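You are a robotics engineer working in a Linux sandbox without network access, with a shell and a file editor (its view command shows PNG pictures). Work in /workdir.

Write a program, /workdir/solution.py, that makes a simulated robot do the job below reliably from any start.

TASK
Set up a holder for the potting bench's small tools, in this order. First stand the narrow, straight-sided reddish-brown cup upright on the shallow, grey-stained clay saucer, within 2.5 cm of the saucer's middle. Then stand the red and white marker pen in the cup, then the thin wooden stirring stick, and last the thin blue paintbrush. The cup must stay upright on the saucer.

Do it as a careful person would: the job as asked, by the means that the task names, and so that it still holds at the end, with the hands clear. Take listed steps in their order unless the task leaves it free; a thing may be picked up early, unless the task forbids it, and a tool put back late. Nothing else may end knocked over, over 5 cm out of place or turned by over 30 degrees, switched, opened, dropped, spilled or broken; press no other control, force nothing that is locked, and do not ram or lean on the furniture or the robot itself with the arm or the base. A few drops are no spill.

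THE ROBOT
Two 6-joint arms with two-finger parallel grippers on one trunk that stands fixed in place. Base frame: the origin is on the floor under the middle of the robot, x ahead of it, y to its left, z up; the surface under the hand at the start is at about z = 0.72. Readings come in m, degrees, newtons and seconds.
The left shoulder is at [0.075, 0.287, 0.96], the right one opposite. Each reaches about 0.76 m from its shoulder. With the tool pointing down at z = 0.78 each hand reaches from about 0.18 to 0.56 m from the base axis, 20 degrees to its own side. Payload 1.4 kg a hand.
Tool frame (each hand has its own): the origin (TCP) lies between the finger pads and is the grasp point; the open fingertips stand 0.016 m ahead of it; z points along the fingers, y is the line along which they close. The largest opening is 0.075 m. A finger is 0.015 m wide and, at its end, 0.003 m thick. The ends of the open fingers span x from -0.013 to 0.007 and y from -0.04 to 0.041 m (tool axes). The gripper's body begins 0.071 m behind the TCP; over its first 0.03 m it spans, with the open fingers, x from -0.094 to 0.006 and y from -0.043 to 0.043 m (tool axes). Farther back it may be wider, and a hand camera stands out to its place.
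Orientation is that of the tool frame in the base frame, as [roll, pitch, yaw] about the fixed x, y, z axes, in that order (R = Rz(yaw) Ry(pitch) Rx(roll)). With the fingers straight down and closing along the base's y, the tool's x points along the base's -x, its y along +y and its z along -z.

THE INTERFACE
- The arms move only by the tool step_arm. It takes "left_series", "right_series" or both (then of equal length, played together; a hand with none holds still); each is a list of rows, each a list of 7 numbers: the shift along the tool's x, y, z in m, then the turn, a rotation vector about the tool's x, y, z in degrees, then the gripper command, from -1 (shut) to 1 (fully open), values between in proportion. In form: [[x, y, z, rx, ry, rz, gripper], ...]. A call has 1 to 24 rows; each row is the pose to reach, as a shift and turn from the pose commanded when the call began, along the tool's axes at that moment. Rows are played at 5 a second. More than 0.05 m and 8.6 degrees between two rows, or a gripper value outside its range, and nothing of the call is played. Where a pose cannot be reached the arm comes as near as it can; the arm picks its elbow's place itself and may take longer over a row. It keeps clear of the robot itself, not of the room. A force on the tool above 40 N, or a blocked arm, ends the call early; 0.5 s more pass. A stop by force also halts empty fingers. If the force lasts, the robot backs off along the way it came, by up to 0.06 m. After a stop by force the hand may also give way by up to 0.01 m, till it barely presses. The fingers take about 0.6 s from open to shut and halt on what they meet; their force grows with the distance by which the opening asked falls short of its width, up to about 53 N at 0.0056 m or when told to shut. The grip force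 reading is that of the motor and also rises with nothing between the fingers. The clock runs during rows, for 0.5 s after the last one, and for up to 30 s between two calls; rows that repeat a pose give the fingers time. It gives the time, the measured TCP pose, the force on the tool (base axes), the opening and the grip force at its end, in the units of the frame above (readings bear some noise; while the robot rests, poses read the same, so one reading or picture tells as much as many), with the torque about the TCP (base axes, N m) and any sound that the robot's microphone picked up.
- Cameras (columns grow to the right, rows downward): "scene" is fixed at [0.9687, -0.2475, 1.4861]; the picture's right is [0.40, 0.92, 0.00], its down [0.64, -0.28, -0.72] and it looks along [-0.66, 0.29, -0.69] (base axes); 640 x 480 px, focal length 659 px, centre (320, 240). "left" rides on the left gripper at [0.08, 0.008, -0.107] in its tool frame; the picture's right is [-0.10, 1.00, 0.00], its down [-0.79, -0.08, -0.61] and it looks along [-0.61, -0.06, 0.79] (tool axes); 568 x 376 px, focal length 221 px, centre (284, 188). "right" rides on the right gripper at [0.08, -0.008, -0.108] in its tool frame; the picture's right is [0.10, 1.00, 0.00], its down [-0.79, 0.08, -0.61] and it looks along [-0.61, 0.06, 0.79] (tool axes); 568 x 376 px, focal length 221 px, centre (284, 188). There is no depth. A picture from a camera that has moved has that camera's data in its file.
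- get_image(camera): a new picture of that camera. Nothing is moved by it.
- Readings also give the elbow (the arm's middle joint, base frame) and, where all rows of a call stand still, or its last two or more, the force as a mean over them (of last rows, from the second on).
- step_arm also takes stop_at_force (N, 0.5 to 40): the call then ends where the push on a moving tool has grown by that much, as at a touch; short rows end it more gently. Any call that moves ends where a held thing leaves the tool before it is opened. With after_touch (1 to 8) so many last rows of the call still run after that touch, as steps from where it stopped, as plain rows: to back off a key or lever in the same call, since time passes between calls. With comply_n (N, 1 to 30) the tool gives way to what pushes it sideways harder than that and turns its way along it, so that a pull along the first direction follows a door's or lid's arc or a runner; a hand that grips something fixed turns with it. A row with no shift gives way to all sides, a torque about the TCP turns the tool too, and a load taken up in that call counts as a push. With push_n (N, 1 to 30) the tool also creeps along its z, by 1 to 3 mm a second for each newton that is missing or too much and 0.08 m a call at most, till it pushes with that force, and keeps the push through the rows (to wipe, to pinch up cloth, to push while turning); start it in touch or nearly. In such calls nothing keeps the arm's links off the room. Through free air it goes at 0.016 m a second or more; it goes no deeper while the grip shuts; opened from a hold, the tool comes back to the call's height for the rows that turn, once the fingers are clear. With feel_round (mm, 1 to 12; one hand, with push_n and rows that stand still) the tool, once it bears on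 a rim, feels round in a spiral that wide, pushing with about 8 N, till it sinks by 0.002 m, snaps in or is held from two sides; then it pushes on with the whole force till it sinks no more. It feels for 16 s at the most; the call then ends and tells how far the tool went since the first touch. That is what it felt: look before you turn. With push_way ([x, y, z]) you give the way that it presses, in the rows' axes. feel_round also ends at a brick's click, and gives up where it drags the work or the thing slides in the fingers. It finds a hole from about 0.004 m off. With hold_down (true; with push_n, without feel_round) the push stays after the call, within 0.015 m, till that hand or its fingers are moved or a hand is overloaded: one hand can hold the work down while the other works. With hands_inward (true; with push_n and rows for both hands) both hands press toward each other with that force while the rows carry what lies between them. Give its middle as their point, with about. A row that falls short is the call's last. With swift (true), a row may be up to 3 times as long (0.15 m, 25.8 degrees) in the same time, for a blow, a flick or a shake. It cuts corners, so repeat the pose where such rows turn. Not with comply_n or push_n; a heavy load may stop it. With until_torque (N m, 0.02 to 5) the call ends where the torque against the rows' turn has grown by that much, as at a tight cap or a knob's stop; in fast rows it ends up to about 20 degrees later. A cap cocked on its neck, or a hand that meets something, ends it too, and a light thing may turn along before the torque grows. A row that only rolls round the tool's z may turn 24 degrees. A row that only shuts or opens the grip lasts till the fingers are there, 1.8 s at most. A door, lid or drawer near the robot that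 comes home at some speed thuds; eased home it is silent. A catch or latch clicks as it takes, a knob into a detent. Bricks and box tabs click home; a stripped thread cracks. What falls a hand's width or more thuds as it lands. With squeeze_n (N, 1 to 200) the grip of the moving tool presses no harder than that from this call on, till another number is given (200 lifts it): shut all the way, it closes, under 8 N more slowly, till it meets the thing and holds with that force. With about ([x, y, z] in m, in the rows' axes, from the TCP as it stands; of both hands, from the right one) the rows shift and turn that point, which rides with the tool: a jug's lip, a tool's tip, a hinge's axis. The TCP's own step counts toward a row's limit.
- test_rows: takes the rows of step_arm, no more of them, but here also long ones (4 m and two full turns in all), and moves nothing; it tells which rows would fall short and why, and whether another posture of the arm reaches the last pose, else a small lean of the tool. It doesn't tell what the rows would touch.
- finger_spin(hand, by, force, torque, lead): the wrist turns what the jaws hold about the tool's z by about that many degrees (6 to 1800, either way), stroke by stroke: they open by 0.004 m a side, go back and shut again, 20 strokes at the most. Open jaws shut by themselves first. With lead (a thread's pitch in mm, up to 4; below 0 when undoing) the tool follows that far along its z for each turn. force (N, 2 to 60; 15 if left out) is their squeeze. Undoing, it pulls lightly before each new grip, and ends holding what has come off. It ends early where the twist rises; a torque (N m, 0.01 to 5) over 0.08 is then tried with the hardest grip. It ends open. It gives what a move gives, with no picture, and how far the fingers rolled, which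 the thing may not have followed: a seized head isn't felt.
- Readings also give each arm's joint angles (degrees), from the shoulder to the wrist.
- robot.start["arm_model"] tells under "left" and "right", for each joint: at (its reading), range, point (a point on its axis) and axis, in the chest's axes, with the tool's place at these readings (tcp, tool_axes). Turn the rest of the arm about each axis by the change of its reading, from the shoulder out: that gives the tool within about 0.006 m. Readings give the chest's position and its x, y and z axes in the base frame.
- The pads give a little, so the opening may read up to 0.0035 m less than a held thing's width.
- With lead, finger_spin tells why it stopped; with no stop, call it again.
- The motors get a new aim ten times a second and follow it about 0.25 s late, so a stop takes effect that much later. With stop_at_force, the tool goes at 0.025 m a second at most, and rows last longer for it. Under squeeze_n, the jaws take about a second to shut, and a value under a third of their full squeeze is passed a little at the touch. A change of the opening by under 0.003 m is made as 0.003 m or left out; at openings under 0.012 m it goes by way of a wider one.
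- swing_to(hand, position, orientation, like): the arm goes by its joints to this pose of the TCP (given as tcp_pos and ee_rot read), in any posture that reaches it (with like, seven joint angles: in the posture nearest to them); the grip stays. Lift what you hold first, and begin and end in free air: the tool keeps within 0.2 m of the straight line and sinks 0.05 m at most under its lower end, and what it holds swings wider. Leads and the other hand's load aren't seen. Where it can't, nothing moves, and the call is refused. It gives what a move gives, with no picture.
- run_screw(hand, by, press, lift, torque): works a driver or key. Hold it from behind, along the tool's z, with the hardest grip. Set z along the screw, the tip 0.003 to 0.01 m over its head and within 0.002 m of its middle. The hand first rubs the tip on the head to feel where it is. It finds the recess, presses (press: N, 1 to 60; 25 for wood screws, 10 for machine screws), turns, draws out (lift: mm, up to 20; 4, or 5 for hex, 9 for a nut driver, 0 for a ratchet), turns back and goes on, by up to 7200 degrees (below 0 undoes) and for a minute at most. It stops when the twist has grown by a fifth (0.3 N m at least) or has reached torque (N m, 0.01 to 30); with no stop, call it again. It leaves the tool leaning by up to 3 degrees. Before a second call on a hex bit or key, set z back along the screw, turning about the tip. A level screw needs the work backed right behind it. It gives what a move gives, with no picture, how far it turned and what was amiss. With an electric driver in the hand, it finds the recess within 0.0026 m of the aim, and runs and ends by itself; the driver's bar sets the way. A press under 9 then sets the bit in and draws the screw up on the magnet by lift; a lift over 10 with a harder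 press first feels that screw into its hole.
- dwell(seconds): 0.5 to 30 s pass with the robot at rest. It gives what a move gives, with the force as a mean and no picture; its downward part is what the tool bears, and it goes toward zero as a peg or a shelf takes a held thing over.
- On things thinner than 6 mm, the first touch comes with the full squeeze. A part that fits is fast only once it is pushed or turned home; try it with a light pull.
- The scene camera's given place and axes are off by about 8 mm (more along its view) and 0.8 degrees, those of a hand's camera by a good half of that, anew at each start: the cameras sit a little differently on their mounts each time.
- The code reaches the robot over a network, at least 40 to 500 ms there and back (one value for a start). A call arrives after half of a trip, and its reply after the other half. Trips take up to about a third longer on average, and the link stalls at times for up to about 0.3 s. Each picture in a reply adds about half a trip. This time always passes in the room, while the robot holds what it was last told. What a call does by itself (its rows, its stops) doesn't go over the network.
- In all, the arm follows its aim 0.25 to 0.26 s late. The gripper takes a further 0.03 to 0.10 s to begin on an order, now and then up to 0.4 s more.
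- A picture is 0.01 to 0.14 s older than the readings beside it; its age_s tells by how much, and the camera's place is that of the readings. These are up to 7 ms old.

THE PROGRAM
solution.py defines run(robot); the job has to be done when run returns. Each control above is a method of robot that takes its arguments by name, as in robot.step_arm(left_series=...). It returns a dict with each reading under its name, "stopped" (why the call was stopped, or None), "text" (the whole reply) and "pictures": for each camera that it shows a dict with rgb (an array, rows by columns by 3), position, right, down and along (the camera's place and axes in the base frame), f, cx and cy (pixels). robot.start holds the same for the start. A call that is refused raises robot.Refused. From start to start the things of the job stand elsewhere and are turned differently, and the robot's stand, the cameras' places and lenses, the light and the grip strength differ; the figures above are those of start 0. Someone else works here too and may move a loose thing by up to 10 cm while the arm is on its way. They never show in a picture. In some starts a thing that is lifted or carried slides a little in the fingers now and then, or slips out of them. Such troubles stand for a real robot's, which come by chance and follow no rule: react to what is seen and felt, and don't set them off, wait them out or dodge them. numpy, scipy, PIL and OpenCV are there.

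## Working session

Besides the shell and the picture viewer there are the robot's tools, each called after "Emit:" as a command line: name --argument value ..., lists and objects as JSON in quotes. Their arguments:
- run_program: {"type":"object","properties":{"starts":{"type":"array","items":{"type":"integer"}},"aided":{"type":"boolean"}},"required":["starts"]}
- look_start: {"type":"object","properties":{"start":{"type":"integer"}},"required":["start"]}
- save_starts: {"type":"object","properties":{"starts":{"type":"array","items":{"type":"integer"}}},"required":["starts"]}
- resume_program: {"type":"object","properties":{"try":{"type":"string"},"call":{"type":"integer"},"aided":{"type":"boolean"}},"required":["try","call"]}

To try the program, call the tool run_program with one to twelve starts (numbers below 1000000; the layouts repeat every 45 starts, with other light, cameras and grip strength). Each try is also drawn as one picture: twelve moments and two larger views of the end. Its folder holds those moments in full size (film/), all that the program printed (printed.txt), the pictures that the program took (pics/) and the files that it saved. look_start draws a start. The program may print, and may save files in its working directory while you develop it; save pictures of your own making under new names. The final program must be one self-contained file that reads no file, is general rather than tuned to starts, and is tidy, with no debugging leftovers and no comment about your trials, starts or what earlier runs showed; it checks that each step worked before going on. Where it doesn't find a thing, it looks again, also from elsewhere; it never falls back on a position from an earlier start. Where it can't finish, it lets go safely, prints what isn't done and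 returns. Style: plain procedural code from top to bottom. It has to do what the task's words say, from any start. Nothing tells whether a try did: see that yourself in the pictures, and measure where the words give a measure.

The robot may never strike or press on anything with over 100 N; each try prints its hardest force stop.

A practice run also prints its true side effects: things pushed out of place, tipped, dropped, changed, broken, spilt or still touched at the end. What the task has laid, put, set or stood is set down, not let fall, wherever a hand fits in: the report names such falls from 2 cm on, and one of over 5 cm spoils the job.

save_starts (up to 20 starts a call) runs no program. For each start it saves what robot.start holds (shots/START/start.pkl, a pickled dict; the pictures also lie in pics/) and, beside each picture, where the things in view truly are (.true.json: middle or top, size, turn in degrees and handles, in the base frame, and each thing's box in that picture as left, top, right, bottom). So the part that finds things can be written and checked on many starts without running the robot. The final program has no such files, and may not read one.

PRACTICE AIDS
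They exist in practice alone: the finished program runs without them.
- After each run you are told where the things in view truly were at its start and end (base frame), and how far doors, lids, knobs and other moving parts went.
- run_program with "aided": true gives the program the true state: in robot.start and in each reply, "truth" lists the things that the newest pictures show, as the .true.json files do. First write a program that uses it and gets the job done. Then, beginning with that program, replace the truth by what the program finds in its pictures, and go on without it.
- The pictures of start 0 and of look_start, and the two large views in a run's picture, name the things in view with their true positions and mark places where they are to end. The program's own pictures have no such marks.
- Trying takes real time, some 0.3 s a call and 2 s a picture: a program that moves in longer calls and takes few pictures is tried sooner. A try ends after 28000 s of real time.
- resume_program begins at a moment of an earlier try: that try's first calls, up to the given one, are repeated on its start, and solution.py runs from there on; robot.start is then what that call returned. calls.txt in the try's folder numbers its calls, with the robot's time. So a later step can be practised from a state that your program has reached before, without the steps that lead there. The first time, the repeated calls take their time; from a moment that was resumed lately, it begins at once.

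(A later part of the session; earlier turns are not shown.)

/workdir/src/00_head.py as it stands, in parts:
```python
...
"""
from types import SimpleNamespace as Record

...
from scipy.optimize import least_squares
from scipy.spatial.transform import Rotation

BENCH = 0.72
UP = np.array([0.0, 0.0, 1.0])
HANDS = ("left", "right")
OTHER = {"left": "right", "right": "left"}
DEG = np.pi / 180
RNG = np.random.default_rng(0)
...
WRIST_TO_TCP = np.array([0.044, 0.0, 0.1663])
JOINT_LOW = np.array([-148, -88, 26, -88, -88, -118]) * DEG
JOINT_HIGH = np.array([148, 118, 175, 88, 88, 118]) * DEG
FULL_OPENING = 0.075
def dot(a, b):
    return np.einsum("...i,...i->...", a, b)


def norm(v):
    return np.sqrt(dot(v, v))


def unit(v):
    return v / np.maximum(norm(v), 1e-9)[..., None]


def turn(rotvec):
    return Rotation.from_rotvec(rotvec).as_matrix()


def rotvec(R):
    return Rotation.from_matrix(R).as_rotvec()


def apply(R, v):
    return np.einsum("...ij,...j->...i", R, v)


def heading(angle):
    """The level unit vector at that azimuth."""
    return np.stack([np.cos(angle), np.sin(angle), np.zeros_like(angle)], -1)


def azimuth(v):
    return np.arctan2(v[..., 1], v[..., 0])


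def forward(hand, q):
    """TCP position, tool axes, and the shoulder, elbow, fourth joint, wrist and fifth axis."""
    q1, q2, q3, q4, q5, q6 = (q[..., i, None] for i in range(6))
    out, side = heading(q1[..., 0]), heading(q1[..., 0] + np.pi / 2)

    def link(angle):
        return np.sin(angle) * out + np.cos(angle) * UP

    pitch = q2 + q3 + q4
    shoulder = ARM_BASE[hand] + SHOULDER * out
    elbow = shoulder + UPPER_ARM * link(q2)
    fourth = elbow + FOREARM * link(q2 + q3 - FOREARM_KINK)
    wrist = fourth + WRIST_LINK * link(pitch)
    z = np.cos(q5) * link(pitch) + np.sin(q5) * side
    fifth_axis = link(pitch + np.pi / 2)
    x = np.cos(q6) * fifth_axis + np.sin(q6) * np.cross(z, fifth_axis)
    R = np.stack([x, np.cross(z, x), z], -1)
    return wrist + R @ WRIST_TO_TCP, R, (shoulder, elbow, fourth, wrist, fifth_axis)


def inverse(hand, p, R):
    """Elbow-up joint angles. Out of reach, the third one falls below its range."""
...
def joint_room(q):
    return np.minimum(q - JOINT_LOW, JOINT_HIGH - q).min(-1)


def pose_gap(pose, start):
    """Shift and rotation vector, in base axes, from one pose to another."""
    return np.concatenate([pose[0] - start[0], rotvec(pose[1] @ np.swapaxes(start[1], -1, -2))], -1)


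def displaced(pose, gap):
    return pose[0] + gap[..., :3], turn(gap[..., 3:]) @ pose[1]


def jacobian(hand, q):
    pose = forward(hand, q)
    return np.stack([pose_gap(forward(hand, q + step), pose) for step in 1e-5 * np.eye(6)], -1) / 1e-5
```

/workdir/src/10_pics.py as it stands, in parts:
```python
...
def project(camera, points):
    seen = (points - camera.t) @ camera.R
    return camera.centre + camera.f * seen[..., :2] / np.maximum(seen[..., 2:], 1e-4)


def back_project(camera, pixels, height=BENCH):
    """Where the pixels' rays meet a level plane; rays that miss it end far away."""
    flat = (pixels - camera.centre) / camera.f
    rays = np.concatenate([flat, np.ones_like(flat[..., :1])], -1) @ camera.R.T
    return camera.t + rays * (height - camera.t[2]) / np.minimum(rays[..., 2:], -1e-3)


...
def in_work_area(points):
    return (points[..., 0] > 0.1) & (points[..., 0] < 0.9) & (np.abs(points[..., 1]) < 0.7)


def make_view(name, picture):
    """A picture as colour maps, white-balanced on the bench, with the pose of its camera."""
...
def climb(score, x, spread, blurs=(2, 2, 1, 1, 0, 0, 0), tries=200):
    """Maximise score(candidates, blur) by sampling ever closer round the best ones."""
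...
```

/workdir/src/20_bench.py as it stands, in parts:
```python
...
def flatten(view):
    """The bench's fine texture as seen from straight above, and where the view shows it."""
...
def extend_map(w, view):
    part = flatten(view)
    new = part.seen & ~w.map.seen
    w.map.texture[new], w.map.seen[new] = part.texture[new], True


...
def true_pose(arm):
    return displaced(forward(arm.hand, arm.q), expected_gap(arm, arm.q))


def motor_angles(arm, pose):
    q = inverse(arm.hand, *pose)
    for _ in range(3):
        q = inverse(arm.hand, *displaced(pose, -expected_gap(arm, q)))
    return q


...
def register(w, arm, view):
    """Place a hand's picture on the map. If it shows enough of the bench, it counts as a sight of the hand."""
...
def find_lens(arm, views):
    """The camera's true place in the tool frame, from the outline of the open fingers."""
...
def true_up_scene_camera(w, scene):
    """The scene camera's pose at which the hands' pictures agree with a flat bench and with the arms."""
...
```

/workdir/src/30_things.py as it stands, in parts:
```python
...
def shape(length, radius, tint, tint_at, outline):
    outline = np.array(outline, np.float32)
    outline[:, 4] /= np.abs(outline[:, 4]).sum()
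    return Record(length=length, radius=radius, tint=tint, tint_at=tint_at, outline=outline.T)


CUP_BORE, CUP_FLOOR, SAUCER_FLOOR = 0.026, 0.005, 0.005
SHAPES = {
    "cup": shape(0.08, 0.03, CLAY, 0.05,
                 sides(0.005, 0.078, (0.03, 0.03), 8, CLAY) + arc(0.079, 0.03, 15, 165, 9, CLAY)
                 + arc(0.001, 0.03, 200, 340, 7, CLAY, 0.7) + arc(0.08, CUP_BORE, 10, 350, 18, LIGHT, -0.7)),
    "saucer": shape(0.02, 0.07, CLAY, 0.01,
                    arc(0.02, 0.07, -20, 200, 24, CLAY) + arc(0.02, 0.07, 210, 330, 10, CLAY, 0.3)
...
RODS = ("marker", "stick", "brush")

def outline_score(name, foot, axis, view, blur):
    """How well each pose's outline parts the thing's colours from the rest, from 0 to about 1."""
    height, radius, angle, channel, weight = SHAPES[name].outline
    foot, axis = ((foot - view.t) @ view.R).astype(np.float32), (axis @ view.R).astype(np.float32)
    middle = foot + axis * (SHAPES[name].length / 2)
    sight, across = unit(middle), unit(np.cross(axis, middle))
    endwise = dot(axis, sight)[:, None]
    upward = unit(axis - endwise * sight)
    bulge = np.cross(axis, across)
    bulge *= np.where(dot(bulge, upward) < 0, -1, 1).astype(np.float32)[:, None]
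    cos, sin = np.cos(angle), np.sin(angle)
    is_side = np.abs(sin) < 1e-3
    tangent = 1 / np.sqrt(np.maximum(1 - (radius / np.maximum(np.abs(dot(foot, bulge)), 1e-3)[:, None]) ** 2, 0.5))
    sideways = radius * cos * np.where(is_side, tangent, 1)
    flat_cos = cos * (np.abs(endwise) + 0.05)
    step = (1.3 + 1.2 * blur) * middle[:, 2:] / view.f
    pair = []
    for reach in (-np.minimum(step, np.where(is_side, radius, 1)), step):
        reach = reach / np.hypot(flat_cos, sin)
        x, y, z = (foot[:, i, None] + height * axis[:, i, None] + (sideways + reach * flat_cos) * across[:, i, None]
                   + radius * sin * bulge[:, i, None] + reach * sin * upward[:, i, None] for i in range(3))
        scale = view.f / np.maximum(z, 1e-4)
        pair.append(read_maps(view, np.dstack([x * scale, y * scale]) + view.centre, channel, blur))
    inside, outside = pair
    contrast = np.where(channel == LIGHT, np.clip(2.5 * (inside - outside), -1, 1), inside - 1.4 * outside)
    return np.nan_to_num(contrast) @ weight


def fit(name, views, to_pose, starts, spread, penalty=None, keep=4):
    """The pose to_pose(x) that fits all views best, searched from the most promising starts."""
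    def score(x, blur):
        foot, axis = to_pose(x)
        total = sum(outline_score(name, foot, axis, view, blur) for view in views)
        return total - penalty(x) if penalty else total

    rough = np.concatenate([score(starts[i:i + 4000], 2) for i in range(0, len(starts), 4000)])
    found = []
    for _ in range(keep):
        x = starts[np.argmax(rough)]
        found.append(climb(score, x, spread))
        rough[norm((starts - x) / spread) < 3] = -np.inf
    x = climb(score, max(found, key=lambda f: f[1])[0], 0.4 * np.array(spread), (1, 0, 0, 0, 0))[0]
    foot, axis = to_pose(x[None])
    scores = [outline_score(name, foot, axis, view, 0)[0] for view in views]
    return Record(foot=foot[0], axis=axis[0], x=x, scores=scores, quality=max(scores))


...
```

View /workdir/tmp/a.png

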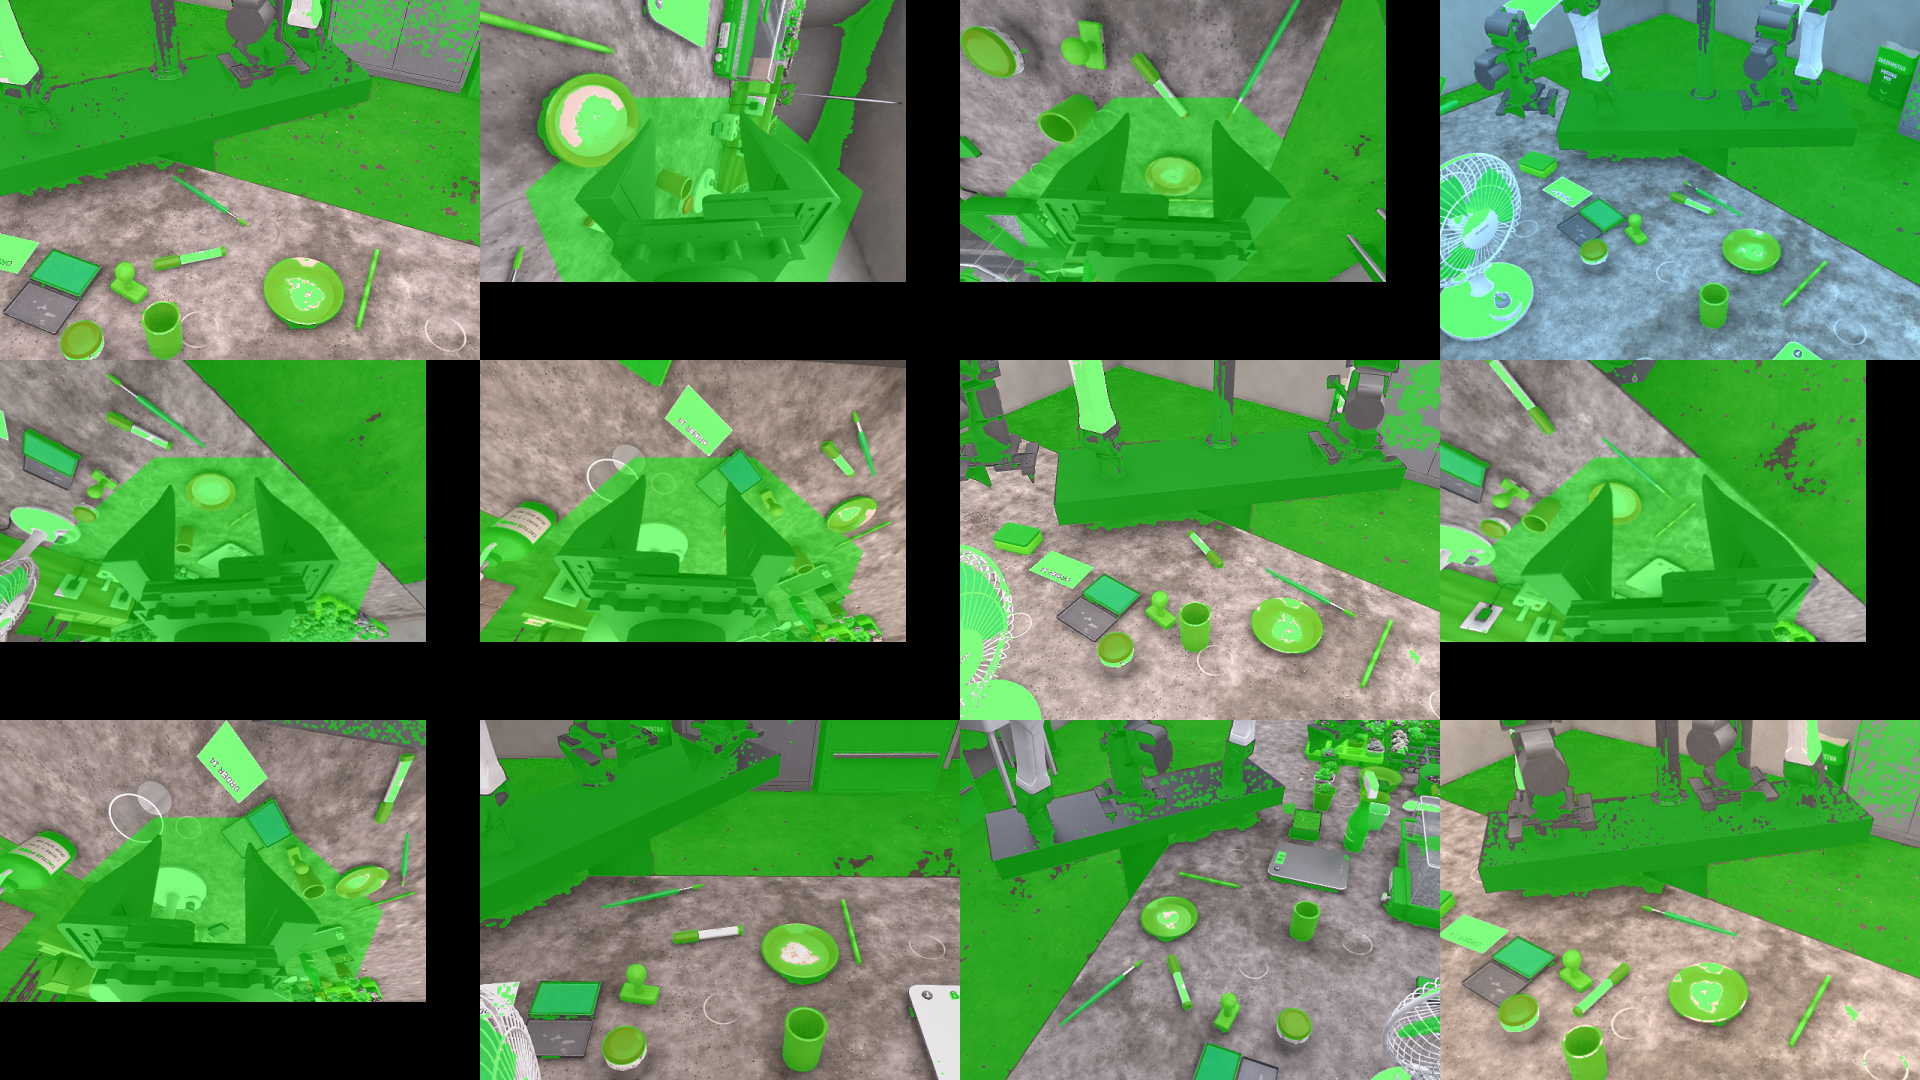

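```bash
cd /workdir && df -h /workdir | tail -1 && cat > src/40_room.py <<'EOF'


# ---------------------------------------------------------------- room for the arms

VOXEL = 0.008
VOXELS = np.stack(np.meshgrid(np.arange(0.04, 0.95, VOXEL), np.arange(-0.7, 0.7, VOXEL), np.arange(BENCH, 1.1, VOXEL),
                              indexing="ij"), -1).astype(np.float32)
BEAM_FRONT, BEAM_SIDE, BEAM_TOP = 0.172, 0.43, 0.865
HOME_ZONE = np.array([(0, -0.48), (0.38, -0.46), (0.46, -0.3), (0.46, 0.3), (0.38, 0.46), (0, 0.48)])
FINGER_SPHERES = [(x, thickness / 2, z, radius) for z, thickness, radius, xs in (  # in mm, from a finger's inner face
    (12, 2.5, 2.5, (-4, 0, 4)), (5, 3.6, 3.5, (-10, -3.5, 3)), (-4, 5, 4.5, (-17, -7, 2.5)), (-16, 8, 6.5, (-24, -11.5, 0.5)),
    (-30, 14, 9, (-33, -17, -2)), (-46, 20, 12, (-52, -29, -5)), (-66, 26, 15, (-80, -56, -32, -8))) for x in xs]
BODY_SPHERES = [(x, y, -88, 20) for x in (-76, -44, -12) for y in (-32, 0, 32)] + [
    (-44, 0, -120, 35), (-44, 0, -160, 40), (-85, 0, -108, 20), (20, 0, -115, 18), (52, 0, -122, 18), (88, 0, -120, 26)]
HAND_SPHERES = np.array([(x, side * y, z, radius, side * 1000) for x, y, z, radius in FINGER_SPHERES for side in (1, -1)]
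                        + [sphere + (0,) for sphere in BODY_SPHERES]) / 1000
LINK_RADII = np.array([0.042, 0.045, 0.04, 0.04, 0.05, 0.045])


def inside_hull(points, spots):
    sides = ConvexHull(points).equations
    return (spots @ sides[:, :2].T + sides[:, 2]).max(-1) < 0


def map_obstacles(w, views):
    """Distances to the robot's beam and to all on the bench that the views cannot see past.

    The things of the job are left out, and a wall keeps the arms between the robot and them.
    """
    columns = VOXELS[:, :, 0, :2]
    levels = np.zeros(columns.shape[:2])
    if views:
        free = np.zeros(VOXELS.shape[:3], bool)
        for view in views:
            pixels = project(view, VOXELS).reshape(len(VOXELS), -1, 2)
            bare = cv2.remap(view.bare, pixels.astype(np.float32), None, cv2.INTER_NEAREST) > 0
            free |= (bare & in_work_area(back_project(view, pixels))).reshape(free.shape)
        levels = np.where(free.any(2), free.argmax(2), free.shape[2])
        matched = np.concatenate([view.points[:, :2] for arm in w.arms.values() for view in arm.sights])
        levels[~inside_hull(np.r_[matched, 5 * matched], columns) | (levels < 2)] = 0
        zone = [HOME_ZONE]
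        for name, thing in w.things.items():
            levels[distance_to(name, thing, VOXELS).min(2) < 0.02] = 0
            ends = thing.foot + np.outer([0, SHAPES[name].length], thing.axis)
            zone += [(end + 0.15 * heading(np.arange(12) * 30 * DEG))[:, :2] for end in ends]
        levels[~inside_hull(np.concatenate(zone), columns)] = free.shape[2]
    solid = np.arange(VOXELS.shape[2]) < levels[..., None]
    x, y, z = np.moveaxis(VOXELS, -1, 0)
    solid |= (np.abs(y) < BEAM_SIDE) & ((x < BEAM_FRONT) & (z < BEAM_TOP) | (x < 0.05) & (np.abs(y) < 0.06))
    w.distances = ndimage.distance_transform_edt(~solid) * VOXEL - VOXEL / 2


def distance_to(name, thing, points):
    """From a thing's bounding cylinder; below zero inside it."""
    body = SHAPES[name]
    along = (points - thing.foot) @ thing.axis
    radial = norm(points - thing.foot - along[..., None] * thing.axis) - body.radius
    axial = np.abs(along - body.length / 2) - body.length / 2
    return np.hypot(np.maximum(radial, 0), np.maximum(axial, 0)) + np.minimum(np.maximum(radial, axial), 0)


def arm_spheres(hand, q, opening, load=None):
    """Centres and radii of spheres that cover the arm and what it holds."""
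    p, R, (shoulder, elbow, fourth, wrist, fifth_axis) = forward(hand, q)
    centres = HAND_SPHERES[:, :3] + np.outer(HAND_SPHERES[:, 4], [0, opening / 2, 0])
    radii = HAND_SPHERES[:, 3]
    if load:
        body = SHAPES[load.name]
        ring = body.radius * heading(np.arange(6) * 60 * DEG) @ triad(load.axis, np.array([0.0, 1.0, 0.0]))[:, [1, 2, 0]].T
        skin = np.concatenate([load.foot + k * body.length * load.axis + ring for k in np.linspace(0, 1, 9)])
        centres, radii = np.r_[centres, skin], np.r_[radii, np.full(len(skin), 0.008)]
    links = [wrist - 0.04 * fifth_axis, fourth, (2 * fourth + elbow) / 3, (fourth + 2 * elbow) / 3, elbow, (elbow + shoulder) / 2]
    centres = np.concatenate([p[..., None, :] + centres @ np.swapaxes(R, -1, -2), np.stack(links, -2)], -2)
    return centres, np.r_[radii, LINK_RADII]


def present_spheres(arm):
    return arm_spheres(arm.hand, inverse(arm.hand, *true_pose(arm)), arm.opening, arm.load)


def room(w, hand, q, opening, others, load=None, taking=None):
    """The arm's least clearance at each posture: 0 is a touch and 1 is comfortable, more for bigger parts.

    While a thing is being taken, that thing does not count and the fingertips may touch the bench.
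    """
    centres, radii = arm_spheres(hand, q, opening, load)
    gaps = np.where((radii < 0.007) & bool(taking), 1, centres[..., 2] - BENCH - 0.7 * np.maximum(radii - 0.015, 0))
    cells = np.moveaxis(centres - VOXELS[0, 0, 0], -1, 0) / VOXEL
    gaps = np.minimum(gaps, ndimage.map_coordinates(w.distances, cells, order=1, mode="nearest"))
    for name, thing in w.things.items():
        if name != taking and not (load and name == load.name):
            gaps = np.minimum(gaps, distance_to(name, thing, centres))
    from_others = cdist(centres.reshape(-1, 3), others[0]) - others[1] - 0.015
    gaps = np.minimum(gaps, from_others.min(1).reshape(gaps.shape))
    return ((gaps - radii) / (0.005 + 0.5 * radii)).min(-1)
EOF
cat > src/50_motion.py <<'EOF'


# ---------------------------------------------------------------- moving and looking

ROW_SHIFT, ROW_TURN = 0.03, 5.5 * DEG
JOINT_LAG = np.array([0.2, 0.7, 0.6, 0.45, 0.25, 0.3]) * DEG
SQUEEZE = 22


class Trouble(Exception):
    """A step cannot go on as planned."""


def read_pose(reply, hand):
    return np.array(reply[hand + "_tcp_pos"]), Rotation.from_euler("xyz", reply[hand + "_ee_rot"], degrees=True).as_matrix()


def note_reply(w, reply):
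    w.reply = reply
    for hand, arm in w.arms.items():
        arm.q, arm.width = inverse(hand, *read_pose(reply, hand)), reply[hand + "_grip_width"]


def take_aim(w, arm):
    """Make the pose that the arm is in its commanded pose, from which rows are counted."""
    position, orientation, joints = (list(w.reply[arm.hand + key]) for key in ("_tcp_pos", "_ee_rot", "_joint angles"))
    arm.aim = inverse(arm.hand, *read_pose(w.reply, arm.hand))
    note_reply(w, w.robot.swing_to(hand=arm.hand, position=position, orientation=orientation, like=joints))


def play(w, arm, aims):
    """Command those motor angles as rows, with the arm's present grip."""
    p0, R0, _ = forward(arm.hand, arm.aim)
    p, R, _ = forward(arm.hand, aims)
    grip = 2 * arm.opening / FULL_OPENING - 1
    rows = np.c_[(p - p0) @ R0, rotvec(R0.T @ R) / DEG, np.full(len(p), grip)]
    note_reply(w, w.robot.step_arm(**{arm.hand + "_series": rows.tolist()}, squeeze_n=SQUEEZE))
    arm.aim = aims[-1]
    reason = w.reply["stopped"]
    if not reason and np.abs(arm.aim - arm.q).max() > 6 * DEG:
        reason = "it fell short"
    if reason:
        take_aim(w, arm)
        raise Trouble(f"the {arm.hand} arm stopped: {reason}")
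    if arm.load and not holds(arm, arm.load.name):
        raise Trouble(f"the {arm.load.name} slipped out of the fingers")


def holds(arm, name):
    diameter = 2 * SHAPES[name].radius
    return max(0.002, diameter - 0.009) < arm.width < diameter + 0.005


def set_grip(w, arm, opening):
    arm.opening = opening
    play(w, arm, np.tile(arm.aim, (3, 1)))


def straight_line(start, end, count=30):
    return displaced(start, np.linspace(0, 1, count)[:, None] * pose_gap(end, start))


def glide(w, arm, poses, pace=1.0, touching=False):
    """Ease the true tool along those poses, leading each joint by the lag that its friction causes."""
    path = motor_angles(arm, poses)
    if joint_room(path).min() < -8 * DEG:
        raise Trouble(f"the {arm.hand} arm cannot reach")
    path += np.linspace(1, 0, len(path))[:, None] * (arm.q - path[0])
    steps = pose_gap(forward(arm.hand, path[1:]), forward(arm.hand, path[:-1]))
    effort = np.r_[0, np.cumsum(np.maximum(norm(steps[:, :3]) / ROW_SHIFT, norm(steps[:, 3:]) / ROW_TURN) + 1e-9)] / pace
    marks = np.linspace(0, effort[-1], int(effort[-1] / 13) + 2)
    for begin, end in zip(marks, marks[1:]):
        share = np.linspace(0, 1, int(1.5 * (end - begin)) + 4)[1:]
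        at = begin + (end - begin) * share**2 * (3 - 2 * share)
        q = np.stack([np.interp(at, effort, joint) for joint in path.T], 1)
        way = (q[-1] > (q[len(q) // 2] if len(q) > 5 else arm.q)).astype(int), np.arange(6)
        moves = np.abs(q - arm.q).max(0) > 0.12 * DEG
        lag = arm.aim - arm.q
        lag = lag + np.minimum(np.arange(1, len(q) + 1) / 2, 1)[:, None] * np.where(moves, arm.lag[way] - lag, 0)
        play(w, arm, np.r_[q + lag, (q + lag)[-1:]])
        if not touching:
            arm.lag[way] = np.where(moves, np.clip(arm.aim - arm.q, -3 * JOINT_LAG, 3 * JOINT_LAG), arm.lag[way])


def move_straight(w, arm, pose, pace=0.3, tolerance=np.inf, touching=False):
    """Move the true tool there in a straight line, and correct it until it is within the tolerance."""
    for _ in range(4):
        glide(w, arm, straight_line(true_pose(arm), pose), pace, touching)
        if norm(true_pose(arm)[0] - pose[0]) < tolerance:
            break


def look(w, *cameras):
    """New views, with the true poses of their cameras."""
    views = []
    for name in cameras:
        view = make_view(name, w.robot.get_image(camera=name)["pictures"][name])
        if name == "scene":
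            view.t, view.R, view.exact = w.scene.t, w.scene.R, True
        else:
            arm = w.arms[name]
            R = view.R @ arm.mount[1].T
            arm.q = view.q = inverse(name, view.t - R @ arm.mount[0], R)
            register(w, arm, view)
        views.append(view)
    return views
EOF
cat > src/60_plan.py <<'EOF'


# ---------------------------------------------------------------- planning

GRIP_AT = {"cup": (0.042, 0.06), "marker": (0.1, 0.124), "stick": (0.125, 0.168), "brush": (0.135, 0.185)}
OPENING = {"cup": FULL_OPENING, "marker": 0.04, "stick": 0.03, "brush": 0.03}
HOVER = {"cup": 0.06, "marker": 0.05, "stick": 0.05, "brush": 0.05}
FINGERTIP_CORNERS = np.array([[0.006, 0, 0.0145], [-0.005, 0, 0.015]])
LEAST_MARGIN = 0.3


def merit(margin):
    """Flat where a margin is ample and steep where it is not."""
    return -np.exp(-2 * np.maximum(margin, 0)) + 2 * np.minimum(margin, 0) - 0.5 * (margin < LEAST_MARGIN)


def search(score, low, high, tries=3000):
    """The best point of a box by score(points), and its score."""
    low, high = np.array(low, float), np.array(high, float)
    samples = RNG.uniform(low, high, (tries, len(low)))
    found = [climb(lambda x, _: score(np.clip(x, low, high)), x, 0.1 * (high - low) + 1e-6, range(9), 100)
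             for x in samples[np.argsort(-score(samples))[:2]]]
    x, value = max(found, key=lambda f: f[1])
    return np.clip(x, low, high), value


def margins(w, hand, poses, opening, others, taking=None):
    """The least joint margin and the least room over several poses of each candidate."""
    q = np.stack([inverse(hand, *pose) for pose in poses])
    joints = joint_room(q).min(0) / (15 * DEG)
    space = np.full(len(joints), -1.0)
    space[joints > 0] = room(w, hand, q[:, joints > 0], opening, others, taking=taking).min(0).clip(-1)
    return np.stack([joints, space])


def holding_pose(load, foot, axis, across):
    """The tool pose that puts its load there, with the fingers closing along across."""
    R = triad(axis, across) @ np.swapaxes(triad(load.axis, np.array([0.0, 1.0, 0.0])), -1, -2)
    return foot - apply(R, load.foot), R


def grasp(name, thing, side, x):
    """The load and the tool pose for grips x: place along the thing, tilt toward its foot and spin about it.

    On side 1 the thing's foot points to the hand's camera, on side -1 away from it.
    """
    along, tilt, spin = x[..., 0, None], x[..., 1, None], x[..., 2, None]
    axis = np.concatenate([-side * np.cos(tilt), 0 * tilt, -np.sin(tilt)], -1)
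    depth = 0 * tilt
    if thing.state == "lying":
        approach = np.concatenate([-side * np.sin(tilt), 0 * tilt, np.cos(tilt)], -1)
        depth = np.maximum((approach @ FINGERTIP_CORNERS.T).max(-1, keepdims=True) - SHAPES[name].radius, 0) / np.cos(tilt)
    load = Record(name=name, foot=depth * UP - along * axis, axis=axis)
    first = -UP if thing.state == "lying" else np.array([1.0, 0.0, 0.0])
    approach = np.cos(spin) * first + np.sin(spin) * np.cross(thing.axis, first)
    return load, holding_pose(load, thing.foot, thing.axis, side * np.cross(thing.axis, approach))


def goal_box(name):
    """Limits of a goal: the spin of the hand, and for a rod its offsets at the cup's floor and rim."""
    offset = 0 if name == "cup" else CUP_BORE - SHAPES[name].radius
    return [-4] + [-offset] * 4, [4] + [offset] * 4


def goal_poses(w, load, y):
    """The tool poses before, at and after setting the load down at goals y, and the merit of its way in."""
    name, across = load.name, heading(y[..., 0])
    if name == "cup":
        down = holding_pose(load, w.things["saucer"].foot + SAUCER_FLOOR * UP, UP, across)
        return [raised(down, 0.04), down, raised(down, HOVER[name])], 0
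    cup, radius, depth = w.things["cup"], SHAPES[name].radius, SHAPES["cup"].length - CUP_FLOOR
    at_floor, at_rim = (np.concatenate([y[..., i:i + 2], 0 * y[..., :1]], -1) for i in (1, 3))
    foot, axis = cup.foot + (CUP_FLOOR + 0.002) * UP + at_floor, unit(depth * UP + at_rim - at_floor)
    p, R = holding_pose(load, foot, axis, across)
    poses = [(p + (depth + 0.02) * axis / axis[..., 2:], R), (p, R), (p - 0.07 * R[..., 2] + 0.015 * UP, R)]
    from_wall = CUP_BORE - radius - np.maximum(norm(at_floor) - 0.002, norm(at_rim))
    value = 2 * merit(from_wall / 0.009)
    line = foot[..., None, :] + np.linspace(0, SHAPES[name].length + 0.05, 40)[:, None] * axis[..., None, :]
    away = unit(cup.foot * [1, 1, 0])
    for other in RODS:
        thing = w.things[other]
        if thing.state == "in cup":
            value = value + 1.5 * merit((distance_to(other, thing, line).min(-1) - radius + 0.004) / 0.009)
        elif other != name:
            offset = (cup.foot - thing.foot - thing.axis * SHAPES[other].length / 2) * [1, 1, 0]
            away = away + unit(offset) * np.clip(2.5 - norm(offset) / 0.08, 0, 1)
    return poses, value + 0.3 * np.tanh(axis @ unit(away) / 0.15) * (name != RODS[-1])


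def plan_transfer(w, name):
    """The hand, the grip and the goal that leave the most room both to take the thing and to set it down."""
    thing, plans = w.things[name], []
    tilts, spins = ((-25 * DEG, 33 * DEG), (-0.15, 0.15)) if thing.state == "lying" else ((15 * DEG, 90 * DEG), (-4, 4))
    low, high = (np.r_[grip, goal] for grip, goal in zip(zip(GRIP_AT[name], tilts, spins), goal_box(name)))
    for hand, side, flip in product(HANDS, (1, -1), (False, True) if name in ("marker", "stick") else (False,)):
        others, source = resting_spheres(OTHER[hand]), flipped(name, thing) if flip else thing

        def judge(x):
            load, pose = grasp(name, source, side, x)
            poses, value = goal_poses(w, load, x[:, 3:])
            rooms = np.r_[margins(w, hand, [pose, raised(pose, HOVER[name])], OPENING[name], others, name),
                          margins(w, hand, poses, OPENING[name], others, name)]
            sideways = 15 * x[:, 2] ** 2 if thing.state == "lying" else 0
            return value + merit(rooms).sum(0) - sideways, rooms.min(0)

        x, value = search(lambda x: judge(x)[0], low, high)
        if judge(x[None])[1][0] > LEAST_MARGIN:
            plans.append(Record(hand=hand, side=side, flip=flip, grip=x[:3], goal=x[3:], value=value))
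    if not plans:
        raise Trouble(f"no grip on the {name} is within reach and clear of other things")
    return max(plans, key=lambda plan: plan.value)


def plan_goal(w, arm, goal, stiffness):
    """The goal for the load as it now sits in the hand, with the hand's spin kept near that of the last goal."""
    others = present_spheres(w.arms[OTHER[arm.hand]])

    def judge(y):
        poses, value = goal_poses(w, arm.load, y)
        rooms = margins(w, arm.hand, poses, OPENING[arm.load.name], others, arm.load.name)
        change = 1 - np.cos(y[:, 0] - goal[0]) + norm(y[:, 1:] - goal[1:]) ** 2 / 0.05**2
        return value + merit(rooms).sum(0) - stiffness * change, rooms.min(0)

    y = search(lambda y: judge(y)[0], *goal_box(arm.load.name))[0]
    if judge(y[None])[1][0] < LEAST_MARGIN / 2:
        raise Trouble(f"the {arm.load.name} cannot be set down as it is held")
    return y


def plan_view(w, arm, points, others, unlike):
    """A pose from which the hand's camera shows those points clear of the other arm and unlike other cameras do."""
    middle = points.mean(0)

    def score(q):
        p, R, _ = forward(arm.hand, q)
        lens = p + R @ arm.lens
        seen = (points - lens[:, None]) @ (R @ arm.mount[1])
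        u, v = np.moveaxis(arm.focal * seen[..., :2] / np.maximum(seen[..., 2:], 0.02), -1, 0)
        free = np.minimum.reduce([280 - np.abs(u), v + 185, np.interp(np.abs(u), (80, 225), (-50, 65)) - v]).min(1)
        value = merit(np.maximum(free / 25, free / 250)) + merit(joint_room(q) / (15 * DEG)) - 5 * np.maximum(norm(lens - middle), 0.2)
        for camera in unlike:
            value += 1.5 * norm(np.cross(unit((lens - middle)[:, :2] @ np.eye(2, 3)), unit((camera.t - middle) * [1, 1, 0])))
        good = free > -50
        sight = points - lens[good, None]
        to_spheres = others[0] - lens[good, None]
        share = np.clip(sight @ np.swapaxes(to_spheres, 1, 2) / dot(sight, sight)[..., None], 0, 0.85)
        unhidden = (norm(to_spheres[:, None] - share[..., None] * sight[:, :, None]) - others[1]).min((1, 2))
        value[good] += 6 + 0.5 * merit(unhidden / 0.02 + 0.5) + 2 * merit(room(w, arm.hand, q[good], FULL_OPENING, others) / 2)
        return value

    q = search(score, np.array([-70, -30, 35, -70, -70, -110]) * DEG, np.array([70, 70, 150, 80, 70, 110]) * DEG, 6000)[0]
    return forward(arm.hand, q)[:2]


def travel(w, arm, pose):
    """Go to a pose by the joints, by way of one or two other postures where things are in the way."""
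    start, end = inverse(arm.hand, *true_pose(arm)), inverse(arm.hand, *pose)
    others, opening = present_spheres(w.arms[OTHER[arm.hand]]), max(arm.opening, arm.width)
    share = np.linspace(0, 1, 17)[:, None]
    at_start, at_end = room(w, arm.hand, np.array([start, end]), opening, others, arm.load)
    if at_end < 0:
        raise Trouble(f"there is no room for the {arm.hand} hand")

    def judge(x):
        vias = start + np.array([[1], [2]]) / 3 * (end - start) + x.reshape(-1, 2, 6)
        stops = np.concatenate([np.tile(start, (len(x), 1, 1)), vias, np.tile(end, (len(x), 1, 1))], 1)
        path = (stops[:, :-1, None] + share * np.diff(stops, axis=1)[:, :, None]).reshape(len(x), -1, 6)
        p = forward(arm.hand, path)[0]
        needed = np.minimum(np.minimum(at_start + 30 * norm(p - p[:, :1]), at_end + 30 * norm(p - p[:, -1:])) - 0.15, 1.2)
        lack = np.maximum(needed - room(w, arm.hand, path, opening, others, arm.load), 0)
        lack += np.maximum(4 - joint_room(vias).min(1, keepdims=True) / DEG, 0) / 10
        return -lack.max(1) - 3 * lack.mean(1) - 0.1 * norm(x), lack.max(1), stops

    stops = [start, end]
    if judge(np.zeros((1, 12)))[1][0] > 0:
        for spread in (0.12, 0.25, 0.4):
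            x = climb(lambda x, _: judge(x)[0], np.zeros(12), [spread] * 12, range(8), 60)[0]
            _, (lack,), (stops,) = judge(x[None])
            if lack < 0.3:
                break
        else:
            raise Trouble(f"there is no free way for the {arm.hand} hand")
    for first, last in zip(stops, stops[1:]):
        glide(w, arm, forward(arm.hand, first + share * (last - first))[:2], 0.7 if arm.load else 1.0)


def aimed(hand, x, y, z, yaw, pitch, roll):
    """A tool pose: y and the turns are mirrored for the right hand, the pitch is from straight down, in degrees."""
    side = 1 if hand == "left" else -1
    R = Rotation.from_euler("ZYZ", [side * yaw, 180 - pitch, side * roll], degrees=True).as_matrix()
    return np.array([x, side * y, z]), R


def rest_pose(hand):
    return aimed(hand, 0.29, 0.3, 1.0, 0, 0, 0)


def resting_spheres(hand):
    return arm_spheres(hand, inverse(hand, *rest_pose(hand)), FULL_OPENING)
EOF
python3 - <<'EOF'
p='/workdir/src/00_head.py'; s=open(p).read()
s=s.replace("from types import","from itertools import product\nfrom types import")
s=s.replace("from scipy.spatial.transform","from scipy.spatial import ConvexHull\nfrom scipy.spatial.distance import cdist\nfrom scipy.spatial.transform")
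s=s.replace('''def forward(hand, q):''','''def triad(first, second):
    """Axes, as columns: along the first direction, toward the second one, and across both."""
    third = unit(np.cross(first, second))
    return np.stack(np.broadcast_arrays(first, np.cross(third, first), third), -1)


def forward(hand, q):''')
s=s.replace('''def jacobian(hand, q):''','''def raised(pose, height):
    return pose[0] + height * UP, pose[1]


def jacobian(hand, q):''')
s=s.replace("JOINT_LOW = np.array([-148, -88, 26, -88, -88, -118])","JOINT_LOW = np.array([-148, -88, 26, -88, -82, -118])").replace("[148, 118, 175, 88, 88, 118]","[148, 118, 175, 88, 82, 118]")
open(p,'w').write(s)

p='/workdir/src/30_things.py'; s=open(p).read()
s=s.replace('''def outline_score(name, foot, axis, view, blur):
    """How well each pose's outline parts the thing's colours from the rest, from 0 to about 1."""
    height, radius, angle, channel, weight = SHAPES[name].outline
''','''def outline_score(name, foot, axis, view, blur, above=0.0):
    """How well each pose's outline above that height parts the thing's colours from the rest, from 0 to about 1."""
    height, radius, angle, channel, weight = SHAPES[name].outline
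    weight = weight * (foot[:, 2:] + height * axis[:, 2:] > above)
''')
s=s.replace("    return np.nan_to_num(contrast) @ weight\n","    return dot(np.nan_to_num(contrast), weight) / np.maximum(np.abs(weight).sum(1), 0.3)\n")
s=s[:s.index("def fit(")]+'''def fit(name, state, views, to_pose, starts, spread, penalty, keep, above=0.0):
    """The pose to_pose(x) that fits all views best, searched from the most promising starts."""
    def score(x, blur):
        foot, axis = to_pose(x)
        return sum(outline_score(name, foot, axis, view, blur, above) for view in views) - penalty(x)

    rough = np.concatenate([score(starts[i:i + 4000], 2) for i in range(0, len(starts), 4000)])
    found = []
    for _ in range(keep):
        x = starts[np.argmax(rough)]
        found.append(climb(score, x, spread))
        rough[norm((starts - x) / spread) < 3] = -np.inf
    x, total = climb(score, max(found, key=lambda f: f[1])[0], 0.4 * np.array(spread), (1, 0, 0, 0, 0))
    foot, axis = to_pose(x[None])
    quality = max(outline_score(name, foot, axis, view, 0, above)[0] for view in views)
    return Record(foot=foot[0], axis=axis[0], state=state, quality=quality, total=total)


def fit_near(name, state, views, to_pose, x, doubt, spread):
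    """The best pose within about that doubt of x; what the views leave open stays as it is."""
    starts = x + RNG.normal(size=(3000, len(x))) * doubt * RNG.uniform(0.3, 2, (3000, 1))
    return fit(name, state, views, to_pose, starts, spread, lambda y: 0.02 * np.log1p(((y - x) / doubt) ** 2).sum(1), 2)


def flipped(name, thing):
    return Record(foot=thing.foot + SHAPES[name].length * thing.axis, axis=-thing.axis, state=thing.state)


def tinted_spots(name, views, height, count):
    """Random points on a level plane that show the thing's main colour in one of the views."""
    spots = [np.array([[0.4, 0.0, height]])]
    for view in views:
        tint = view.maps[SHAPES[name].tint]
        if name in RODS:
            tint = tint - cv2.GaussianBlur(tint, (0, 0), 10)
        points = back_project(view, np.argwhere(tint > 0.3)[:, ::-1], height)
        spots.append(points[in_work_area(points)])
    spots = np.unique(np.round(np.concatenate(spots) / 0.002), axis=0) * 0.002
    return spots[RNG.integers(len(spots), size=count)]


def find_lying(name, views, near=None):
    """A thing that lies on the bench, anywhere or close to a pose."""
    body, spread = SHAPES[name], [0.005, 0.005, 0.04]

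    def to_pose(x):
        axis = heading(x[:, 2])
        return np.c_[x[:, :2], np.full(len(x), BENCH + body.radius)] - body.tint_at * axis, axis

    if near:
        x = np.r_[(near.foot + body.tint_at * near.axis)[:2], azimuth(near.axis)]
        return fit_near(name, "lying", views, to_pose, x, [0.004, 0.004, 0.03], spread)
    starts = np.c_[tinted_spots(name, views, BENCH + body.radius, 30000)[:, :2], RNG.uniform(-np.pi, np.pi, 30000)]
    return fit(name, "lying", views, to_pose, starts, spread, lambda x: 0, 6)


def find_standing(name, views, saucer=None, near=None):
    """The cup or the saucer, upright, anywhere or close to a pose."""
    def to_pose(x):
        on_saucer = norm(x - saucer.foot[:2]) < 0.05 if saucer else np.zeros(len(x))
        return np.c_[x, BENCH + SAUCER_FLOOR * on_saucer], np.tile(UP, (len(x), 1))

    if near:
        return fit_near(name, "standing", views, to_pose, near.foot[:2], [0.006, 0.006], [0.004, 0.004])
    starts = tinted_spots(name, views, BENCH + SHAPES[name].tint_at, 12000)[:, :2]
    starts = starts + RNG.normal(size=starts.shape) * SHAPES[name].radius / 3
    return fit(name, "standing", views, to_pose, starts, [0.004, 0.004], lambda x: 0, 4)


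def find_in_cup(name, views, cup):
    """A rod that stands in the cup either way up, from the part that shows above the rim."""
    body, depth = SHAPES[name], SHAPES["cup"].length - CUP_FLOOR

    def to_pose(x):
        foot = cup.foot + np.c_[x[:, :2], CUP_FLOOR + np.abs(x[:, 4])]
        axis = unit(np.c_[x[:, 2:4] - x[:, :2], depth - np.abs(x[:, 4])])
        flip = x[:, 5:] > 0
        return foot + flip * body.length * axis, np.where(flip, -axis, axis)

    def penalty(x):
        outside = np.maximum(np.maximum(norm(x[:, :2]), norm(x[:, 2:4])) + body.radius - CUP_BORE - 0.002, 0)
        return 60 * outside + 8 * np.abs(x[:, 4])

    offsets = heading(RNG.uniform(0, 2 * np.pi, (4000, 2)))[..., :2] * RNG.uniform(0, 1, (4000, 2, 1)) ** 0.3
    starts = np.c_[offsets.reshape(-1, 4) * (CUP_BORE - body.radius), np.zeros(4000), RNG.choice([-1, 1], 4000)]
    return fit(name, "in cup", views, to_pose, starts, [0.004] * 4 + [0.002, 0.01], penalty, 4,
               cup.foot[2] + SHAPES["cup"].length + 0.003)


def find_in_hand(load, pose, views, above=0.0):
    """The load near where it is thought to be; it may have slid along itself or swung between the pads."""
    p, R = pose
    foot, axis = p + R @ load.foot, R @ load.axis
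    frame = triad(axis, R[:, 1])

    def to_pose(x):
        swing = turn(x[:, 3:] @ frame[:, 1:].T)
        return p + swing @ (foot - p) + x[:, :3] @ frame.T, swing @ axis

    doubt = np.array([0.006, 0.003, 0.003, 0.08, 0.02])
    starts = RNG.normal(size=(6000, 5)) * doubt * RNG.uniform(0.3, [3, 1.5, 1.5, 3, 1.5], (6000, 5))
    return fit(load.name, "held", views, to_pose, starts, [0.004, 0.002, 0.002, 0.03, 0.015],
               lambda x: 0.02 * np.log1p((x / doubt) ** 2).sum(1) + 0.01 * ((x / doubt)[:, [1, 2, 4]] ** 2).sum(1), 3, above)
'''
open(p,'w').write(s)
EOF
cat > src/70_job.py <<'EOF'


# ---------------------------------------------------------------- the job

ORDER = ("cup",) + RODS
SURVEY_POSES = ((0.3, 0.22, 1.0, -15, 0, 0), (0.4, 0.2, 0.97, -15, 35, 0), (0.38, 0.1, 0.96, -30, 15, 75),
                (0.38, 0.1, 0.96, -30, 15, -75))
SEEN, FOUND = 0.22, 0.4  # least quality of a fit where the thing was, and anywhere else
OFF_MIDDLE = 0.016
TRIES = 4


def start_work(robot):
    """The program's state, from the first readings and pictures."""
    w = Record(robot=robot, arms={}, things={}, scene=make_view("scene", robot.start["pictures"]["scene"]))
    w.map = flatten(w.scene)
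    for hand in HANDS:
        p, R = read_pose(robot.start, hand)
        view = make_view(hand, robot.start["pictures"][hand])
        mount = (view.t - p) @ R, R.T @ view.R
        w.arms[hand] = Record(hand=hand, mount=mount, lens=mount[0], focal=view.f, sights=[], load=None,
                              opening=FULL_OPENING, lag=np.array([-JOINT_LAG, JOINT_LAG]))
    note_reply(w, robot.start)
    map_obstacles(w, [])
    for arm in w.arms.values():
        take_aim(w, arm)
    return w


def park(w, arm):
    if norm(true_pose(arm)[0] - rest_pose(arm.hand)[0]) > 0.03:
        travel(w, arm, rest_pose(arm.hand))
    if arm.opening < FULL_OPENING and not arm.load:
        set_grip(w, arm, FULL_OPENING)


def survey(w):
    """Look over the bench with both hands, true up all three cameras, and find the things and the obstacles."""
    for arm in w.arms.values():
        park(w, arm)
    views = look(w, "scene")
    w.map = flatten(views[0])
    for hand, arm in w.arms.items():
        for pose in SURVEY_POSES:
            travel(w, arm, aimed(hand, *pose))
            views += look(w, hand)
        arm.lens = find_lens(arm, views[-len(SURVEY_POSES):])
        park(w, arm)
    for last_round in (False, True):
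        w.scene = true_up_scene_camera(w, views[0])
        views[0].t, views[0].R = w.scene.t, w.scene.R
        w.map = flatten(views[0])
        for view in views[1:]:
            if view.exact and last_round:
                extend_map(w, view)
        if not last_round:
            break
    for arm in w.arms.values():
        arm.sights = []
    for view in views[1:]:
        register(w, w.arms[view.name], view)
        if view.exact:
            extend_map(w, view)
    for name in ("saucer",) + ORDER:
        update(w, name, views)
    map_obstacles(w, views)
    w.survey = views


def update(w, name, views):
    """Find a thing in new views, first where it was. False if they do not show it."""
    old, saucer, cup = (w.things.get(key) for key in (name, "saucer", "cup"))
    saucer = saucer if name == "cup" else None
    finders = {"standing": lambda near: find_standing(name, views, saucer, near),
               "lying": lambda near: find_lying(name, views, near),
               "in cup": lambda near: find_in_cup(name, views, cup)}
    found = finders[old.state](old) if old and old.state in finders else None
    if not found or found.quality < FOUND:
        states = {"saucer": ["standing"], "cup": ["standing", "lying"]}.get(name, ["lying"] + ["in cup"] * bool(old and cup))
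        elsewhere = max((finders[state](None) for state in states), key=lambda thing: thing.total)
        if elsewhere.quality > FOUND and (not found or elsewhere.total > found.total + 0.1):
            found = elsewhere
    if not found or found.quality < SEEN:
        return False
    w.things[name] = found
    return True


def seek(w, name):
    """Find a thing with the scene camera or, failing that, with the hands from several places."""
    views = look(w, "scene")
    places = [(hand, pose) for pose in SURVEY_POSES[1:] + SURVEY_POSES[:1] for hand in HANDS]
    while not update(w, name, views):
        if not places:
            raise Trouble(f"the {name} is nowhere to be seen")
        hand, pose = places.pop(0)
        travel(w, w.arms[hand], aimed(hand, *pose))
        views += look(w, hand)
        park(w, w.arms[hand])


def is_done(w, name):
    thing = w.things.get(name)
    if name == "cup":
        return bool(thing) and thing.state == "standing" and "saucer" in w.things and norm(
            (thing.foot - w.things["saucer"].foot)[:2]) < OFF_MIDDLE
    return bool(thing) and thing.state == "in cup"


def take(w, arm, name, plan):
    """Hover over the thing, line up on it by the hand's camera, grip it and lift it."""
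    def planned_grasp():
        return grasp(name, flipped(name, w.things[name]) if plan.flip else w.things[name], plan.side, plan.grip)

    planned = planned_grasp()[1]
    arm.opening = OPENING[name]
    travel(w, arm, raised(planned, HOVER[name]))
    for _ in range(3):
        if not update(w, name, look(w, arm.hand, "scene")):
            raise Trouble(f"the {name} is not where it was")
        load, pose = planned_grasp()
        change = pose_gap(pose, planned)
        if norm(change[:3]) > 0.015 or norm(change[3:]) > 10 * DEG:
            raise Trouble(f"the {name} has been moved")
        off = norm(raised(pose, HOVER[name])[0] - true_pose(arm)[0])
        if off > 0.002:
            move_straight(w, arm, raised(pose, HOVER[name]), tolerance=0.002)
        if off < 0.008:
            break
    move_straight(w, arm, raised(pose, 0.012), tolerance=0.002)
    move_straight(w, arm, raised(pose, -0.001 * (name != "cup")), pace=0.15, touching=True)
    set_grip(w, arm, 0)
    if not holds(arm, name):
        raise Trouble(f"the fingers missed the {name}")
    p, R = true_pose(arm)
    arm.load = Record(name=name, foot=(pose[0] + pose[1] @ load.foot - p) @ R * [1, 0, 1], axis=unit(pose[1] @ load.axis @ R * [1, 0, 1]),
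                      flip=plan.flip, source=w.things[name], across=R[:, 1])
    w.things[name] = Record(foot=np.zeros(3), axis=UP, state="held")
    move_straight(w, arm, raised(pose, HOVER[name]))


def measure_load(w, arm, views, above=0.0):
    """Note how the load now sits in the hand; returns how far its foot is from where it was thought to be."""
    load, (p, R) = arm.load, true_pose(arm)
    model = flipped(load.name, Record(foot=load.foot, axis=load.axis, state="held")) if load.flip else load
    found = find_in_hand(Record(name=load.name, foot=model.foot, axis=model.axis), (p, R), views, above)
    if found.quality < SEEN:
        raise Trouble(f"the {load.name} cannot be made out in the hand")
    found = flipped(load.name, found) if load.flip else found
    before, load.foot, load.axis = load.foot, (found.foot - p) @ R, found.axis @ R
    return norm(load.foot - before)


def set_down(w, arm, goal):
    """Carry the load to its place, line it up as the scene camera and the other hand show it, lower it and let go."""
    name, watcher = arm.load.name, w.arms[OTHER[arm.hand]]
    target = "saucer" if name == "cup" else "cup"
    goal = plan_goal(w, arm, goal, 2)
    poses = goal_poses(w, arm.load, goal)[0]
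    travel(w, arm, poses[0])
    swept = [arm_spheres(arm.hand, inverse(arm.hand, *pose), OPENING[name]) for pose in poses]
    foot = poses[0][0] + poses[0][1] @ arm.load.foot
    points = np.array([w.things[target].foot + 0.04 * UP, foot, foot + 0.08 * UP])
    travel(w, watcher, plan_view(w, watcher, points, [np.concatenate(part) for part in zip(*swept)], [w.scene]))
    for _ in range(5):
        views = [view for view in look(w, "scene", watcher.hand, arm.hand) if view.exact or view.name == watcher.hand]
        measure_load(w, arm, views)
        if not update(w, target, views):
            raise Trouble(f"the {target} is not where it was")
        for rod in RODS:
            if is_done(w, rod):
                update(w, rod, views)
        goal = plan_goal(w, arm, goal, 3)
        above, down, back = goal_poses(w, arm.load, goal)[0]
        off = norm(above[0] - true_pose(arm)[0])
        if off > 0.025:
            travel(w, arm, above)
        move_straight(w, arm, above, tolerance=0.0015)
        if off < 0.012:
            break
    else:
        raise Trouble(f"the {name} cannot be lined up")
    move_straight(w, arm, down, pace=0.2, touching=True)
    arm.load = None
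    set_grip(w, arm, OPENING[name])
    move_straight(w, arm, back, touching=True)
    views = look(w, "scene", watcher.hand)
    w.things[name] = Record(foot=w.things[target].foot, axis=UP, state="standing" if name == "cup" else "in cup")
    for other in ORDER[:ORDER.index(name) + 1]:
        update(w, other, views)


def run(robot):
    w = start_work(robot)
    survey(w)
    for name in ORDER:
        for _ in range(TRIES):
            try:
                seek(w, name)
                if is_done(w, name):
                    break
                plan = plan_transfer(w, name)
                arm = w.arms[plan.hand]
                take(w, arm, name, plan)
                set_down(w, arm, plan.goal)
            except Trouble as trouble:
                print(trouble)
                if any(arm.load for arm in w.arms.values()):
                    return
                set_grip(w, arm, OPENING[name])
                move_straight(w, arm, raised(true_pose(arm), 0.05))
            for hand in (OTHER[arm.hand], arm.hand):
                park(w, w.arms[hand])
            if is_done(w, name):
                break
EOF
```

```text
/dev/vda        252G  1.7G   80G   3% /
```

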